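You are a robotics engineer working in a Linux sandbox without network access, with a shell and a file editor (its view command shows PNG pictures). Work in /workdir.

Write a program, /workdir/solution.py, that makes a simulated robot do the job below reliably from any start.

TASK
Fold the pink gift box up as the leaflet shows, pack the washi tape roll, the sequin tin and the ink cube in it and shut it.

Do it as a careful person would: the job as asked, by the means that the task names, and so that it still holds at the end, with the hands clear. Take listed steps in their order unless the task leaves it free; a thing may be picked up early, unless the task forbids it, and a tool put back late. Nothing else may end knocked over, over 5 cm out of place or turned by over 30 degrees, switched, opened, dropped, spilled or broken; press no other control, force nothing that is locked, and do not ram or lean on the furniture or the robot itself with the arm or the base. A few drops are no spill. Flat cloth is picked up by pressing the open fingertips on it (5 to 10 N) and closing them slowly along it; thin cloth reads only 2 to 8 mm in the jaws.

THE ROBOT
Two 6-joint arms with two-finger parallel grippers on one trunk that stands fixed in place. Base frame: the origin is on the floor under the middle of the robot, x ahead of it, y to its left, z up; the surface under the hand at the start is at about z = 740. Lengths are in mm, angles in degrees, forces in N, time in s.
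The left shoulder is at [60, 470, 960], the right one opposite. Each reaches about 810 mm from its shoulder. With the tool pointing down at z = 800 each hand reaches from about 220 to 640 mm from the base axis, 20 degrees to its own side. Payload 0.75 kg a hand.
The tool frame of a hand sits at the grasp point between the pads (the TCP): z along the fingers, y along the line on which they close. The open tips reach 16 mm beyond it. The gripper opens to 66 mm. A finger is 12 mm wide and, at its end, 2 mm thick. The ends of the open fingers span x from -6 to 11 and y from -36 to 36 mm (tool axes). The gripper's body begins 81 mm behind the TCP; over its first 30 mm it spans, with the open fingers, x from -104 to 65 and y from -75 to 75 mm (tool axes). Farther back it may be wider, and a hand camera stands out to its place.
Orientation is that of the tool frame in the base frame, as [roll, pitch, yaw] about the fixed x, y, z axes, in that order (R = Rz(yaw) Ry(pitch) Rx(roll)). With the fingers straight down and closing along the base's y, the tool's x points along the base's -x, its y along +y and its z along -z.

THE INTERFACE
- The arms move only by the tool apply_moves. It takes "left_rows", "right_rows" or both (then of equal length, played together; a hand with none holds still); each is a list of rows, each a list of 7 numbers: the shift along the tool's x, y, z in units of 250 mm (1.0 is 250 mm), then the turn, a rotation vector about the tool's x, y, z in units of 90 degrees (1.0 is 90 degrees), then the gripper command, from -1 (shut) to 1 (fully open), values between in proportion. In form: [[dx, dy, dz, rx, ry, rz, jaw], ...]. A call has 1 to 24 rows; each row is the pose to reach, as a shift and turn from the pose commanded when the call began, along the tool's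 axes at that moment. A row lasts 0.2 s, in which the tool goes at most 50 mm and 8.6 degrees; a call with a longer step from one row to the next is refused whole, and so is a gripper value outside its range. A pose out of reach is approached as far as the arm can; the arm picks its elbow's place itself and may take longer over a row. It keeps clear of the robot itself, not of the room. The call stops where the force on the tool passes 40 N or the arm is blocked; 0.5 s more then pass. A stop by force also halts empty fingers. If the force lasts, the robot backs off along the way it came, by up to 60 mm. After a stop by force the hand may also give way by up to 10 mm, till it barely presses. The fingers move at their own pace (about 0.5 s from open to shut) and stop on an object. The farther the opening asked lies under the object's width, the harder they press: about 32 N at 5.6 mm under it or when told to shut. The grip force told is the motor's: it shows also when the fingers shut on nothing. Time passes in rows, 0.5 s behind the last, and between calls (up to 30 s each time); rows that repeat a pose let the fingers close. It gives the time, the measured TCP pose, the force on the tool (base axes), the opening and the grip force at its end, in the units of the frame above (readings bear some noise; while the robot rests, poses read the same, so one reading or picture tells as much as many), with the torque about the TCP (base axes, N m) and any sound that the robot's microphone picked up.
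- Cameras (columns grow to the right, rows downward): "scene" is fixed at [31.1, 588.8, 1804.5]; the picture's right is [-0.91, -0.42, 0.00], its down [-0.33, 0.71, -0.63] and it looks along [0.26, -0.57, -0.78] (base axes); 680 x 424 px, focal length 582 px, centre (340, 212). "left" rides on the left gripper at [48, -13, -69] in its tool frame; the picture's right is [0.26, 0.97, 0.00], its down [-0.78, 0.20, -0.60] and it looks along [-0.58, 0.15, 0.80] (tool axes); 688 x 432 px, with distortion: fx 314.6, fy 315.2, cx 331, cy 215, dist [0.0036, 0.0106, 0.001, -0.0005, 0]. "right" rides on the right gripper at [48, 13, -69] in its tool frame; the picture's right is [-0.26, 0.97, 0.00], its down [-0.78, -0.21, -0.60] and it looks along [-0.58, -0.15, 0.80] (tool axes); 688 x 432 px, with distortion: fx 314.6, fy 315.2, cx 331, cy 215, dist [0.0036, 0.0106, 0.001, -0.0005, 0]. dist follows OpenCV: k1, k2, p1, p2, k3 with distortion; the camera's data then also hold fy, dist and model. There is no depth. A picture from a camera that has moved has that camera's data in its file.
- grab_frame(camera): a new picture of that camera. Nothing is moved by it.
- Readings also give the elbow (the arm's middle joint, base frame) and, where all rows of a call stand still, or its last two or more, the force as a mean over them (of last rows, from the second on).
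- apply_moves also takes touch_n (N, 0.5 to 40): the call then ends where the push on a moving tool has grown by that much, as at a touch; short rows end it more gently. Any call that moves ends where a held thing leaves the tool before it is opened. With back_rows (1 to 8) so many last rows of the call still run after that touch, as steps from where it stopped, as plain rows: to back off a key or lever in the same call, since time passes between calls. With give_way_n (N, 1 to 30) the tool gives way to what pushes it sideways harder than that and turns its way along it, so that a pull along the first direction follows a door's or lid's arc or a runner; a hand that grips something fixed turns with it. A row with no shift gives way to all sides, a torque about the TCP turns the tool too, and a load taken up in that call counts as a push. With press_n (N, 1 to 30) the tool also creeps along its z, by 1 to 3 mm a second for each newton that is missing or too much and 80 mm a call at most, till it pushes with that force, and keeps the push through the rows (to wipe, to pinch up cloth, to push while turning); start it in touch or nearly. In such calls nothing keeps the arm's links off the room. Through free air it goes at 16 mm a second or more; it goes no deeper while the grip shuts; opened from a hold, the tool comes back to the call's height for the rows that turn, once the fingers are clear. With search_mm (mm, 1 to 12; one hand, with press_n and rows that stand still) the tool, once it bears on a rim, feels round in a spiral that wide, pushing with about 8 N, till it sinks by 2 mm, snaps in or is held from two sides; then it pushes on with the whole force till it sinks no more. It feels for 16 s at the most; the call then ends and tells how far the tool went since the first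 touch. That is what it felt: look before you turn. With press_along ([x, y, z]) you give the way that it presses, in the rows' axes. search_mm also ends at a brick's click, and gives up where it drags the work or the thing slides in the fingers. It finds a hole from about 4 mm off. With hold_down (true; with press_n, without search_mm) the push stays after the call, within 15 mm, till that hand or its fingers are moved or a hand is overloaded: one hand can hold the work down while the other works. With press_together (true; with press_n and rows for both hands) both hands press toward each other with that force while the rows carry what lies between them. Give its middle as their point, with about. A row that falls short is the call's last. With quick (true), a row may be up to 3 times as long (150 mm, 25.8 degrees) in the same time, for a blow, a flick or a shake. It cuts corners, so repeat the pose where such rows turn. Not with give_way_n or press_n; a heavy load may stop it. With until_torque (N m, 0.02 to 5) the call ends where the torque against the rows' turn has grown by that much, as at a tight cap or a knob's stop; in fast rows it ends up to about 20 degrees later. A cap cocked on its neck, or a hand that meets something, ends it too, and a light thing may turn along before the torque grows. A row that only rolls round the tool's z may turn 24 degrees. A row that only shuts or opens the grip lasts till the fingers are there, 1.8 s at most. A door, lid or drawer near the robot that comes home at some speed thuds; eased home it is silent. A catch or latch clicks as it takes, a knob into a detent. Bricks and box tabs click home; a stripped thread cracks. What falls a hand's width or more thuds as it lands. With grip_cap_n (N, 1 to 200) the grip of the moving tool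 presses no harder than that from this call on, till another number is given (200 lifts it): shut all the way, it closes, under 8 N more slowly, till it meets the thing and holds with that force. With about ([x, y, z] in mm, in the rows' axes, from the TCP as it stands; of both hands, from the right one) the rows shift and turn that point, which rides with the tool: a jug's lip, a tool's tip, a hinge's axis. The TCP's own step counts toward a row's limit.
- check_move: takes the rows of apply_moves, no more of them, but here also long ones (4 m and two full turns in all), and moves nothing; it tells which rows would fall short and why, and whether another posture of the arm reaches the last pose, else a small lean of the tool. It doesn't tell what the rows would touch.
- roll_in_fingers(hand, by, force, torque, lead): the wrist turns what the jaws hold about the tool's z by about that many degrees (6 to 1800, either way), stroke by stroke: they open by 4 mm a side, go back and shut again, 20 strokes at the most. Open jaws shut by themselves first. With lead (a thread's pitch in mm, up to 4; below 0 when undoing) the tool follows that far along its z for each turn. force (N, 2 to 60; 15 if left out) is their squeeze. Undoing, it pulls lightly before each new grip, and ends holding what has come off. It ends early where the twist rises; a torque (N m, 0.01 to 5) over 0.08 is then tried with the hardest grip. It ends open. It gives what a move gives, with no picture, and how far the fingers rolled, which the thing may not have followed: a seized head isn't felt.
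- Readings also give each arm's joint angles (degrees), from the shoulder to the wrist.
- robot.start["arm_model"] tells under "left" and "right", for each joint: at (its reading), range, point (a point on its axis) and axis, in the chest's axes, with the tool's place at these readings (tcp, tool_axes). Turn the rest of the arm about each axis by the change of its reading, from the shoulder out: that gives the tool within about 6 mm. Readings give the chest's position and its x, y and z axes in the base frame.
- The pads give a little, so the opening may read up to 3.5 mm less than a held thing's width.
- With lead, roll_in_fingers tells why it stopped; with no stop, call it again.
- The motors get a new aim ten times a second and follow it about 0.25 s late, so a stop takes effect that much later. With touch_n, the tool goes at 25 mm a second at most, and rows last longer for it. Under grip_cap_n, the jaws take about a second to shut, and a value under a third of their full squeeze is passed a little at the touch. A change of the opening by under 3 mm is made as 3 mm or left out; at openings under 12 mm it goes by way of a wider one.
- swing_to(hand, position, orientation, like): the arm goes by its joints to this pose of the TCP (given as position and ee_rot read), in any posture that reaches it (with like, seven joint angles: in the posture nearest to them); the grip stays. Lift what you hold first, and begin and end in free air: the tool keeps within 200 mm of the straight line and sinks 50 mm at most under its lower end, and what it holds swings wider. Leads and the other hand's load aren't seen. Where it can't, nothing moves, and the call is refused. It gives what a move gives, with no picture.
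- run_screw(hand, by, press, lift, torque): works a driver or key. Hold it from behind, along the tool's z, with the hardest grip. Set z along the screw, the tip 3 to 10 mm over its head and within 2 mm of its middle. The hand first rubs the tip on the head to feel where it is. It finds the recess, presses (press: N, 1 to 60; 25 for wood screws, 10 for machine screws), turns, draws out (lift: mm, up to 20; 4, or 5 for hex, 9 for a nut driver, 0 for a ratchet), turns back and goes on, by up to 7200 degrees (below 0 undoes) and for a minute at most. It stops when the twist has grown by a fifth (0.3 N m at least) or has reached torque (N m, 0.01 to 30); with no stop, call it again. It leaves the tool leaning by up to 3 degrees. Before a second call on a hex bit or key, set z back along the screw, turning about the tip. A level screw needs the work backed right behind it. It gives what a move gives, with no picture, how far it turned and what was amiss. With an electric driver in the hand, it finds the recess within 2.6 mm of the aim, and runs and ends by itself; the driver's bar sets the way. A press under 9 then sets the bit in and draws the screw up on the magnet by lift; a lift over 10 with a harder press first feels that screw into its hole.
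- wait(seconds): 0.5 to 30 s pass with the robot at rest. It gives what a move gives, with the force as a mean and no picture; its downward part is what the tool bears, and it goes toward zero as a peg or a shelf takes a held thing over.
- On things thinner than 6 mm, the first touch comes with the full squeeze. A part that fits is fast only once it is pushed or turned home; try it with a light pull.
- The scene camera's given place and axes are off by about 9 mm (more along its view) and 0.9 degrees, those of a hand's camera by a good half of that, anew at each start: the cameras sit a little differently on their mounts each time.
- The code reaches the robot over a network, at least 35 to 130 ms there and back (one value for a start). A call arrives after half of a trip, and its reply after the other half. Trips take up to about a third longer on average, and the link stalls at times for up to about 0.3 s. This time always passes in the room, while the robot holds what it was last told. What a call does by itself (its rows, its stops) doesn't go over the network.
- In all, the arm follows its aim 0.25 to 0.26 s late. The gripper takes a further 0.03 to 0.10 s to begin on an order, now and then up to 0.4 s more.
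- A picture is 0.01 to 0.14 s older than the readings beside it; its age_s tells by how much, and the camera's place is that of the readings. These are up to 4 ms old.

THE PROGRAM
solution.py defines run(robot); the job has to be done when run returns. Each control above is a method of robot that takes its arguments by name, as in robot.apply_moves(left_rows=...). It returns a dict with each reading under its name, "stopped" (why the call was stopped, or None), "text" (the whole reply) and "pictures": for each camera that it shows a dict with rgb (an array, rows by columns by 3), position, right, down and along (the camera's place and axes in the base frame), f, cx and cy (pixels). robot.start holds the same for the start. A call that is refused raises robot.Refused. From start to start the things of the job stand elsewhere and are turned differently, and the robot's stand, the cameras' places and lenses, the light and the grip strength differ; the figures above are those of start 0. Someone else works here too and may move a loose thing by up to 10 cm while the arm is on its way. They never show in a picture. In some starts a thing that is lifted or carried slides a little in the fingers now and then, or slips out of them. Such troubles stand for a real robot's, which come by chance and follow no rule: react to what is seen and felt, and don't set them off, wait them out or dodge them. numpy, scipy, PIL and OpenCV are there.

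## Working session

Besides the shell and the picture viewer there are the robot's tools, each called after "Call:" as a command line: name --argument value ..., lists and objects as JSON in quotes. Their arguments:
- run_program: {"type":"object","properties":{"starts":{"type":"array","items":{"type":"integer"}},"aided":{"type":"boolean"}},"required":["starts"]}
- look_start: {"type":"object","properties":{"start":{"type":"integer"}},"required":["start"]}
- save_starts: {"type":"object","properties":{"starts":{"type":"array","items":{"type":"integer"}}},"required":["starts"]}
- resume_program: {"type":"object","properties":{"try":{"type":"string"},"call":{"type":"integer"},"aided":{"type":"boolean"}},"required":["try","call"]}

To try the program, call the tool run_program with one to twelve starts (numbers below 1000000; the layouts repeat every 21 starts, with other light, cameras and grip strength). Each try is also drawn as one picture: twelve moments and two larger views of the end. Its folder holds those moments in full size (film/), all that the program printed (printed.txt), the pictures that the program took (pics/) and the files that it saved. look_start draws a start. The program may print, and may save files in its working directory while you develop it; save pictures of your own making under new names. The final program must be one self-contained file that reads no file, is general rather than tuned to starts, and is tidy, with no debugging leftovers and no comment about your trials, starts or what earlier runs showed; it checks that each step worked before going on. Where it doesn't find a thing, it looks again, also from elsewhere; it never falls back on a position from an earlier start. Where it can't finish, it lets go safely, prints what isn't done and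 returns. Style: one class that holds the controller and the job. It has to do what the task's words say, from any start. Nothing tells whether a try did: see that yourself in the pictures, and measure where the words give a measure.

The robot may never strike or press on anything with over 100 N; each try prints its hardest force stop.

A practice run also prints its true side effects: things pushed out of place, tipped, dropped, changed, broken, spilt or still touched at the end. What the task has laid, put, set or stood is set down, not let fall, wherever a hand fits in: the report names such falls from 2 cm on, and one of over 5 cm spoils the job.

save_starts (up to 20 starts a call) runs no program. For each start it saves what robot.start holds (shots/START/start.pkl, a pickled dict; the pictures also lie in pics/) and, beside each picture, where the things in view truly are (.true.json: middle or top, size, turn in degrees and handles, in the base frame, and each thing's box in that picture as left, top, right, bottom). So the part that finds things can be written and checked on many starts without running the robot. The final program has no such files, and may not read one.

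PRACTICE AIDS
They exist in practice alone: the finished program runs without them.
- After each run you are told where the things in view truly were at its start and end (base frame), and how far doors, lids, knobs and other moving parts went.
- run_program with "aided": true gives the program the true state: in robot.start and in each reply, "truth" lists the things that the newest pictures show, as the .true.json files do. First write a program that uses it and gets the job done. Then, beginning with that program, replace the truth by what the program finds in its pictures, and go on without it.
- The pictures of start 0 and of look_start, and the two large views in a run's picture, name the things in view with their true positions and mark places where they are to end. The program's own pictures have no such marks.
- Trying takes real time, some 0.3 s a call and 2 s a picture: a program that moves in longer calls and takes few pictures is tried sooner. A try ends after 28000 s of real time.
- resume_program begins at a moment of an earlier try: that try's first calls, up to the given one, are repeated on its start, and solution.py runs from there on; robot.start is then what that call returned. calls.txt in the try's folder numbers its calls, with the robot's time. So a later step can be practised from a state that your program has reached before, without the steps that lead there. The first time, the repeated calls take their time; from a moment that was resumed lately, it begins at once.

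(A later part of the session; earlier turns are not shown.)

View /workdir/v/a.png

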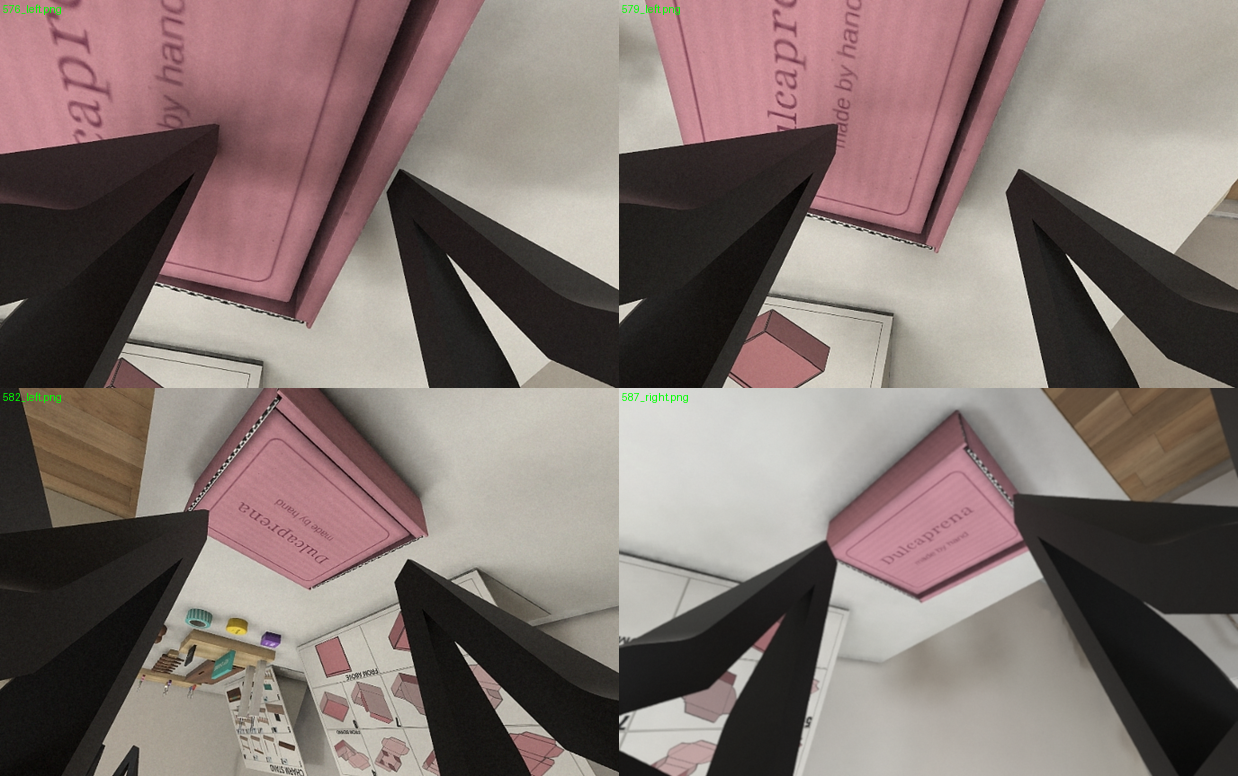

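```bash
cd /workdir && wc -l *.py && cat geo.py
```

```text
    15 an1.py
    29 an2.py
    10 an3.py
    43 an4.py
    17 an5.py
    29 clear.py
   392 core.py
    56 dev.py
    68 dry.py
    28 e022.py
   112 exp.py
   412 geo.py
   504 job.py
   504 job_075.py
   354 job_table_order.py
    34 kin.py
    19 off.py
    18 reach.py
    14 rect.py
    32 s_ears.py
    17 sheet.py
    13 solution.py
    10 t1.py
     8 t2.py
    16 t3.py
    12 tab.py
    18 tab2.py
    54 tmpl.py
    17 top.py
  2855 total
import cv2
import numpy as np
from scipy.ndimage import map_coordinates
from scipy.optimize import least_squares
from scipy.spatial.transform import Rotation

HANDS = ("left", "right")
X, Y, Z = np.eye(3)
TABLE_Z = 740.0

# ---------------------------------------------------------------- poses


def unit(v):
    v = np.asarray(v, float)
    return v / np.maximum(np.linalg.norm(v, axis=-1, keepdims=True), 1e-9)


def rot(axis, degrees=None):
    """Rotation about an axis, or by a rotation vector in degrees."""
    v = np.asarray(axis, float) * (1.0 if degrees is None else degrees)
    return cv2.Rodrigues(np.radians(v))[0]


def rotvec(R):
    return Rotation.from_matrix(R).as_rotvec(degrees=True)


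def pose(p=(0, 0, 0), R=np.eye(3)):
    T = np.eye(4)
    T[:3, :3], T[:3, 3] = R, p
    return T


def inv(T):
    return pose(-T[:3, :3].T @ T[:3, 3], T[:3, :3].T)


def apply(T, points):
    return np.asarray(points, float) @ T[:3, :3].T + T[:3, 3]


def turn_about(point, axis, degrees):
    R = rot(axis, degrees)
    return pose(point - R @ point, R)


def shifted(T, shift):
< truncated lines 145-168 >
...----- arms

JOINTS = [0, 1, 3, 4, 5, 6]


def arm_chain(start, hand):
    model = start["arm_model"][hand]
    chest = pose(start["chest position"], np.array(start["chest axes"]).T)
    tool = Rotation.from_matrix(np.array(model["tool_axes"]).T).as_matrix()
    limits = np.array(model["range"])[JOINTS] + [3, -3]
    limits[2, 0] = 19.0
    return dict(at=np.array(model["at"])[JOINTS], limits=limits,
                points=apply(chest, np.array(model["point"])[JOINTS]),
                axes=unit(np.array(model["axis"])[JOINTS] @ chest[:3, :3].T),
                tool=chest @ pose(model["tcp"], tool))


def forward(chain, q):
    """The tool's pose and its Jacobian (mm and rad, per rad) at joint angles q."""
    T, points, axes = np.eye(4), [], []
    for point, axis, angle in zip(chain["points"], chain["axes"], q - chain["at"]):
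        points.append(apply(T, point))
        axes.append(T[:3, :3] @ axis)
        T = T @ turn_about(point, axis, angle)
    T = T @ chain["tool"]
    return T, np.vstack([np.cross(axes, T[:3, 3] - points).T, np.transpose(axes)])


def inverse(chain, goal, q):
    """Joint angles near q for a tool pose, and by how much they miss it."""
    weight = np.array([1, 1, 1, 200, 200, 200.0])
    for _ in range(60):
        T, J = forward(chain, q)
        error = np.r_[goal[:3, 3] - T[:3, 3],
                      np.radians(rotvec(goal[:3, :3] @ T[:3, :3].T))] * weight
        if np.linalg.norm(error) < 0.02:
            break
        J = J * weight[:, None]
        step = np.degrees(np.linalg.solve(J.T @ J + 9 * np.eye(6), J.T @ error))
        q = np.clip(q + step * min(1, 15 / np.abs(step).max()), *chain["limits"].T)
    return q, np.linalg.norm(error)


# ---------------------------------------------------------------- the box
# Box frame: origin on the table under the middle of the floor, y towards the
# front wall, x towards the far side wall.

CARD = 3.0


def both_halves(half):
    return half + [(-x, y) for x, y in half[::-1]]


def box_panels():
    """name: (parent, point on the crease, crease axis, flat outline)."""
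    panels = {
        "floor": (None, None, None, both_halves([(81.5, -71.5), (81.5, 71.5)])),
        "front": ("floor", (0, 71.5), X, both_halves([(81.5, 71.5), (81.5, 116.8)])),
        "rim": ("front", (0, 116.8), X, both_halves([(79, 116.8), (79, 123.3)])),
        "inner": ("rim", (0, 123.3), X, both_halves(
            [(79, 123.3), (76.7, 166.3), (64, 166.3), (62, 168.8), (28, 168.8), (26, 166.3)])),
        "back": ("floor", (0, -71.5), -X, both_halves([(81.5, -116.6), (81.5, -71.5)])),
        "lid": ("back", (0, -116.6), -X, both_halves([(77.8, -249.8), (77.8, -116.6)])),
        "flap": ("lid", (0, -249.8), -X, both_halves([(60, -285), (72, -249.8)])),
    }
    for side, s in (("far", 1), ("near", -1)):
        for name, parent, point, axis, outline in (
            ("side", "floor", (81.5, 0), -s * Y,
             [(81.5, -68.2), (126.6, -68.2), (126.6, 68.2), (81.5, 68.2)]),
            ("front ear", side + " side", (0, 68.2), X,
             [(84.5, 68.2), (124.6, 68.2), (124.6, 106.8), (115.6, 126.8), (84.5, 126.8)]),
            ("back ear", side + " side", (0, -68.2), -X,
             [(84.5, -120), (114.5, -120), (124.6, -101), (124.6, -68.2), (84.5, -68.2)]),
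            ("wing", "lid", (77.1, 0), -s * Y,
             [(77.1, -241), (114, -227), (114, -163), (108, -148), (99, -135), (87, -125),
              (77.1, -122)]),
        ):
            panels[side + " " + name] = (parent, (s * point[0], point[1]), axis,
                                         [(s * x, y) for x, y in outline][::s])
    return panels


PANELS = box_panels()
FLAT = dict.fromkeys(list(PANELS)[1:], 0.0)


def panel_poses(angles):
    """For each panel, the map from the flat blank into the folded box frame."""
    poses = {"floor": np.eye(4)}
    for name, (parent, point, axis, _) in PANELS.items():
        if parent:
            poses[name] = poses[parent] @ turn_about(np.r_[point, CARD / 2], axis, angles[name])
    return poses


def within(outline, points, margin=0.0):
    """Which 2-d points lie in an anticlockwise convex outline, grown by a margin."""
    a = np.asarray(outline, float)
    d = unit(np.roll(a, -1, 0) - a)
    out = np.c_[d[:, 1], -d[:, 0]]
    return (points @ out.T - (a * out).sum(1) <= margin).all(-1)


HULLS = {name: cv2.convexHull(np.float32(p[3]))[:, 0].astype(float) for name, p in PANELS.items()}


def outline_samples(step=3.0):
    """Per panel: points on its rim, the rim's direction, and which lie on a crease."""
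    samples = {}
    for name, (_, _, _, outline) in PANELS.items():
        kin = [n for n, p in PANELS.items() if p[0] == name or n == PANELS[name][0]]
        points, along = [], []
        for a, b in zip(np.array(outline, float), np.roll(outline, -1, 0)):
            length = np.linalg.norm(b - a)
            for u in np.arange(2.5, length - 2, step):
                points.append(a + (b - a) * u / length)
                along.append((b - a) / length)
        points, along = np.array(points), np.array(along)
        beyond = points + np.c_[along[:, 1], -along[:, 0]]
        crease = np.any([within(HULLS[n], beyond) for n in kin], 0)
        samples[name] = (np.c_[points, np.full(len(points), CARD / 2)],
                         np.c_[along, np.zeros(len(points))], crease)
    return samples


RIMS = outline_samples()


def first_hit(poses, eye, targets, skip=None):
    """Where the rays from an eye first meet card; 1 is at the target, inf nowhere."""
    nearest = np.full(len(targets), np.inf)
    for name, T in poses.items():
        if name == skip:
            continue
        back = inv(T)
        origin = apply(back, eye)
        rays = apply(back, targets) - origin
        rise = np.where(np.abs(rays[:, 2]) < 1e-6, 1e-6, rays[:, 2])
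        for height in (0.0, CARD):
            u = (height - origin[2]) / rise
            hit = (u > 0) & within(HULLS[name], origin[:2] + u[:, None] * rays[:, :2])
            nearest = np.where(hit, np.minimum(nearest, u), nearest)
    return nearest


# ---------------------------------------------------------------- pictures

MOUNT = {
    "left": pose((47.7, -12.5, -70.2), np.transpose(
        [(.2556, .9668, .0005), (-.7757, .2056, -.5967), (-.5770, .1521, .8025)])),
    "right": pose((47.7, 12.7, -69.0), np.transpose(
        [(-.2571, .9664, 0), (-.7757, -.2063, -.5964), (-.5764, -.1533, .8027)])),
}


def project(lens, local):
    depth = np.maximum(local[..., 2], 1e-3)
    x, y = np.clip(local[..., 0] / depth, -4, 4), np.clip(local[..., 1] / depth, -4, 4)
    k1, k2, p1, p2, _ = lens.get("dist", np.zeros(5))
    r = x * x + y * y
    grow = 1 + k1 * r + k2 * r * r
    u = x * grow + 2 * p1 * x * y + p2 * (r + 2 * x * x)
    v = y * grow + 2 * p2 * x * y + p1 * (r + 2 * y * y)
    return np.stack([lens["f"] * u + lens["cx"], lens.get("fy", lens["f"]) * v + lens["cy"]], -1)


def sample(image, pixels):
    return map_coordinates(image, [pixels[..., 1], pixels[..., 0]], order=1, cval=np.nan)


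def analyse(picture):
    """A picture with its brightness (1 is the table) and its pinkness (1 is the card)."""
    rgb = cv2.GaussianBlur(picture["rgb"].astype(np.float32), (0, 0), 0.7)
    logs = np.log(rgb + 12)
    level = rgb.mean(2)
    magenta = logs[..., 0] + logs[..., 2] - 2 * logs[..., 1]
    white = np.percentile(level, 92)
    light = rgb.max(2) / white
    view = dict(picture, light=light, grey=logs.mean(2), logs=logs)
    view["pink"] = (magenta - min(np.percentile(magenta[light > 0.6], 15), 0.05)) / 0.4
    return view


def step_edges(image, pixels, normals, reach):
    """Along each normal: where the image falls most steeply, and by how much."""
    s = np.arange(-reach - 1.5, reach + 1.6, 0.5)
    profile = sample(image, pixels[:, None] + normals[:, None] * s[None, :, None])
    fall = np.nan_to_num(profile[:, :-6] - profile[:, 6:])
    near = 1 - 0.25 * (s[3:-3] / reach) ** 2
    k = np.clip((fall * near).argmax(1), 1, fall.shape[1] - 2)
    a, b, c = (fall[np.arange(len(k)), k + i] for i in (-1, 0, 1))
    offset = s[k + 3] + 0.25 * np.clip((a - c) / np.minimum(a - 2 * b + c, -1e-9), -2, 2)
    return pixels + normals * offset[:, None], b


def image_normals(lens, local, along, outward):
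    pixels = project(lens, local)
    tangent = unit(project(lens, local + 0.2 * along) - pixels)
    normals = np.c_[tangent[:, 1], -tangent[:, 0]]
    side = ((project(lens, local + 0.2 * outward) - pixels) * normals).sum(1)
    return pixels, normals * np.where(side < 0, -1, 1)[:, None]


def card_edges(view, camera, angles, reach, names=PANELS):
    """Match the card's outline, seen from a camera pose in the box frame.

    Gives (panel, flat points, pixels, normals) for each panel with matches.
    """
    poses, to_camera, matches = panel_poses(angles), inv(camera), []
    for name in names:
        points, along, crease = RIMS[name]
        eye = apply(inv(poses[name]), camera[:3, 3])
        out = np.cross(along, Z)
        rays = points - eye
        side = unit(np.cross(along, rays))
        side *= np.where((side * out).sum(1) < 0, -1, 1)[:, None]
        points = points + np.where(crease[:, None], side, Z * np.sign(side[:, 2:])) * CARD / 2
        placed = apply(poses[name], points)
        spread = (reach + 2) * np.linalg.norm(rays, axis=1, keepdims=True) / view["f"]
        clear = np.ones(len(points), bool)
        for away in (0.8, spread):
            clear &= np.isinf(first_hit(poses, camera[:3, 3], apply(poses[name], points + side * away)))
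        T = to_camera @ poses[name]
        local = apply(to_camera, placed)
        clear &= local[:, 2] > 25
        if not clear.any():
            continue
        pixels, normals = image_normals(view, local[clear], along[clear] @ T[:3, :3].T,
                                        side[clear] @ T[:3, :3].T)
        found, fall = step_edges(view["pink"], pixels, normals, reach)
        inner, outer = found - 3 * normals, found + 3 * normals
        good = ((fall > 0.25) & (sample(view["pink"], inner) > 0.5)
                & (sample(view["pink"], outer) < 0.5)
                & (sample(view["light"], inner) > 0.4) & (sample(view["light"], outer) > 0.4))
        if good.any():
            matches.append((name, points[clear][good], found[good], normals[good]))
    return matches


def edge_errors(view, camera, poses, matches):
    to_camera = inv(camera)
    errors = [((project(view, apply(to_camera @ poses[name], points)) - found) * normals).sum(1)
              for name, points, found, normals in matches]
    return np.concatenate(errors + [[]])


def softened(errors, scale):
    """Errors reshaped so that least squares on them ignores outliers."""
    return np.sign(errors) * np.sqrt(np.log1p((errors / scale) ** 2))


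def finger_outline(opening):
    """Points, directions and outward normals of the fingers' outline near the tips."""
    points, along, outward = [], [], []
    for s in (-1, 1):
        y = s * (opening / 2 + 0.3)
        for u in np.arange(2.0, 24, 2):
            points += [(-2 - 0.19 * u, y, 16.3 - u), (8.1 + 0.21 * u, y + s * (1.3 + 0.43 * u), 16.3 - u)]
            along += [(-0.19, 0, -1), (0.21, s * 0.43, -1)]
            outward += [-X, X]
        for x in np.linspace(0, 6, 8):
            points.append((x, y, 16.3))
            along.append(X)
            outward.append(Z)
    return np.array(points), np.array(along), np.array(outward)


def nudged(T, change):
    """A pose shifted and turned in place by a 6-vector (mm, degrees)."""
    return pose(T[:3, 3] + change[:3], rot(change[3:6]) @ T[:3, :3])


def table_view(view, camera, layer, height, cell, corner=(150, -480), size=(600, 880)):
    """A layer of a picture mapped onto a level grid (rows x, columns y); NaN if unseen."""
    x, y = (c + np.arange(0, n, cell) for c, n in zip(corner, size))
    grid = np.stack(np.broadcast_arrays(x[:, None], y[None], TABLE_Z + height), -1)
    local = apply(inv(camera), grid)
    return np.where(local[..., 2] > 25, sample(layer, project(view, local)), np.nan), x, y


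def find_blank(views):
    """Rough place (x, y, yaw) of the flat blank in (view, camera) pairs, and the match."""
    cell, votes = 4.0, 0.0
    for view, camera in views:
        layer = np.where(view["light"] > 0.4, np.where(view["pink"] > 0.5, 1.0, -1.0), 0.0)
        grid, xs, ys = table_view(view, camera, layer, CARD, cell)
        votes = votes + np.nan_to_num(grid)
    votes = np.float32(np.clip(votes, -1, 1))
    half, best = 85, (-np.inf, None)
    for yaw in np.arange(-60, 60.1, 1.5):
        shape = np.zeros((2 * half + 1, 2 * half + 1), np.float32)
        for hull in HULLS.values():
            corners = (hull @ rot(Z, yaw)[:2, :2].T)[:, ::-1] / cell + half
            cv2.fillConvexPoly(shape, np.int32(corners * 16), 1.0, shift=4)
        kernel = 2 * shape - cv2.dilate(shape, np.ones((13, 13)))
        score = cv2.filter2D(votes, -1, kernel, borderType=cv2.BORDER_CONSTANT) / np.abs(kernel).sum()
        i, j = np.unravel_index(score.argmax(), score.shape)
        if score[i, j] > best[0]:
            best = (score[i, j], np.array([xs[i], ys[j], yaw]))
    return best[1], best[0]


def finger_at(R, point, side=0.0):
    """The tool pose that puts a fingertip, so far off the tool's middle, at a point."""
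    return pose(np.asarray(point, float) - R @ (3, side, 16.3), R)


TIP = 16.3


def hand_spheres(hand, opening):
    """Spheres (x, y, z, radius) that fill out a gripper in its tool frame."""
    fingers = [(3, side * (opening / 2 + 0.8 + 0.215 * u), TIP - u, 4 + 0.2 * u)
               for side in (-1, 1) for u in (4, 13, 24, 38, 56, 80)]
    return np.array(fingers + [(5, y, -104, 29) for y in (-34, 0, 34)] + [
        (-78, 0, -108, 31), (-45, 0, -108, 31), (50, MOUNT[hand][1, 3], -83, 20),
        (0, 0, -150, 36), (0, 0, -200, 40)])


def room_distance(points):
    """How far points are from the robot's platform, the leaflet's place and the things on the right."""
    x, y, z = points.T
    height = z - TABLE_Z
    return np.min([np.hypot(np.maximum(x - 205, 0), np.maximum(height - 90, 0)),
                   0.87 * (600 + 0.57 * height - x),
                   np.hypot(np.maximum(y + 240, 0), np.maximum(height - 24, 0)),
                   np.hypot(np.maximum(y + 400, 0), np.maximum(height - 75, 0)),
                   np.linalg.norm(np.maximum([560 - x, y + 390, height - 185], 0), axis=0)], 0)


def card_distance(poses, points):
    """How far points in the box frame are from the card."""
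    nearest = np.full(len(points), np.inf)
    for name, T in poses.items():
        local, corners = apply(inv(T), points), HULLS[name]
        out = unit(np.roll(corners, -1, 0) - corners) @ [[0, -1], [1, 0]]
        beyond = (local[:, :2] @ out.T - (corners * out).sum(1)).max(1)
        over = np.abs(local[:, 2] - CARD / 2) - CARD / 2
        nearest = np.minimum(nearest, np.hypot(np.maximum(beyond, 0), np.maximum(over, 0)))
    return nearest
```

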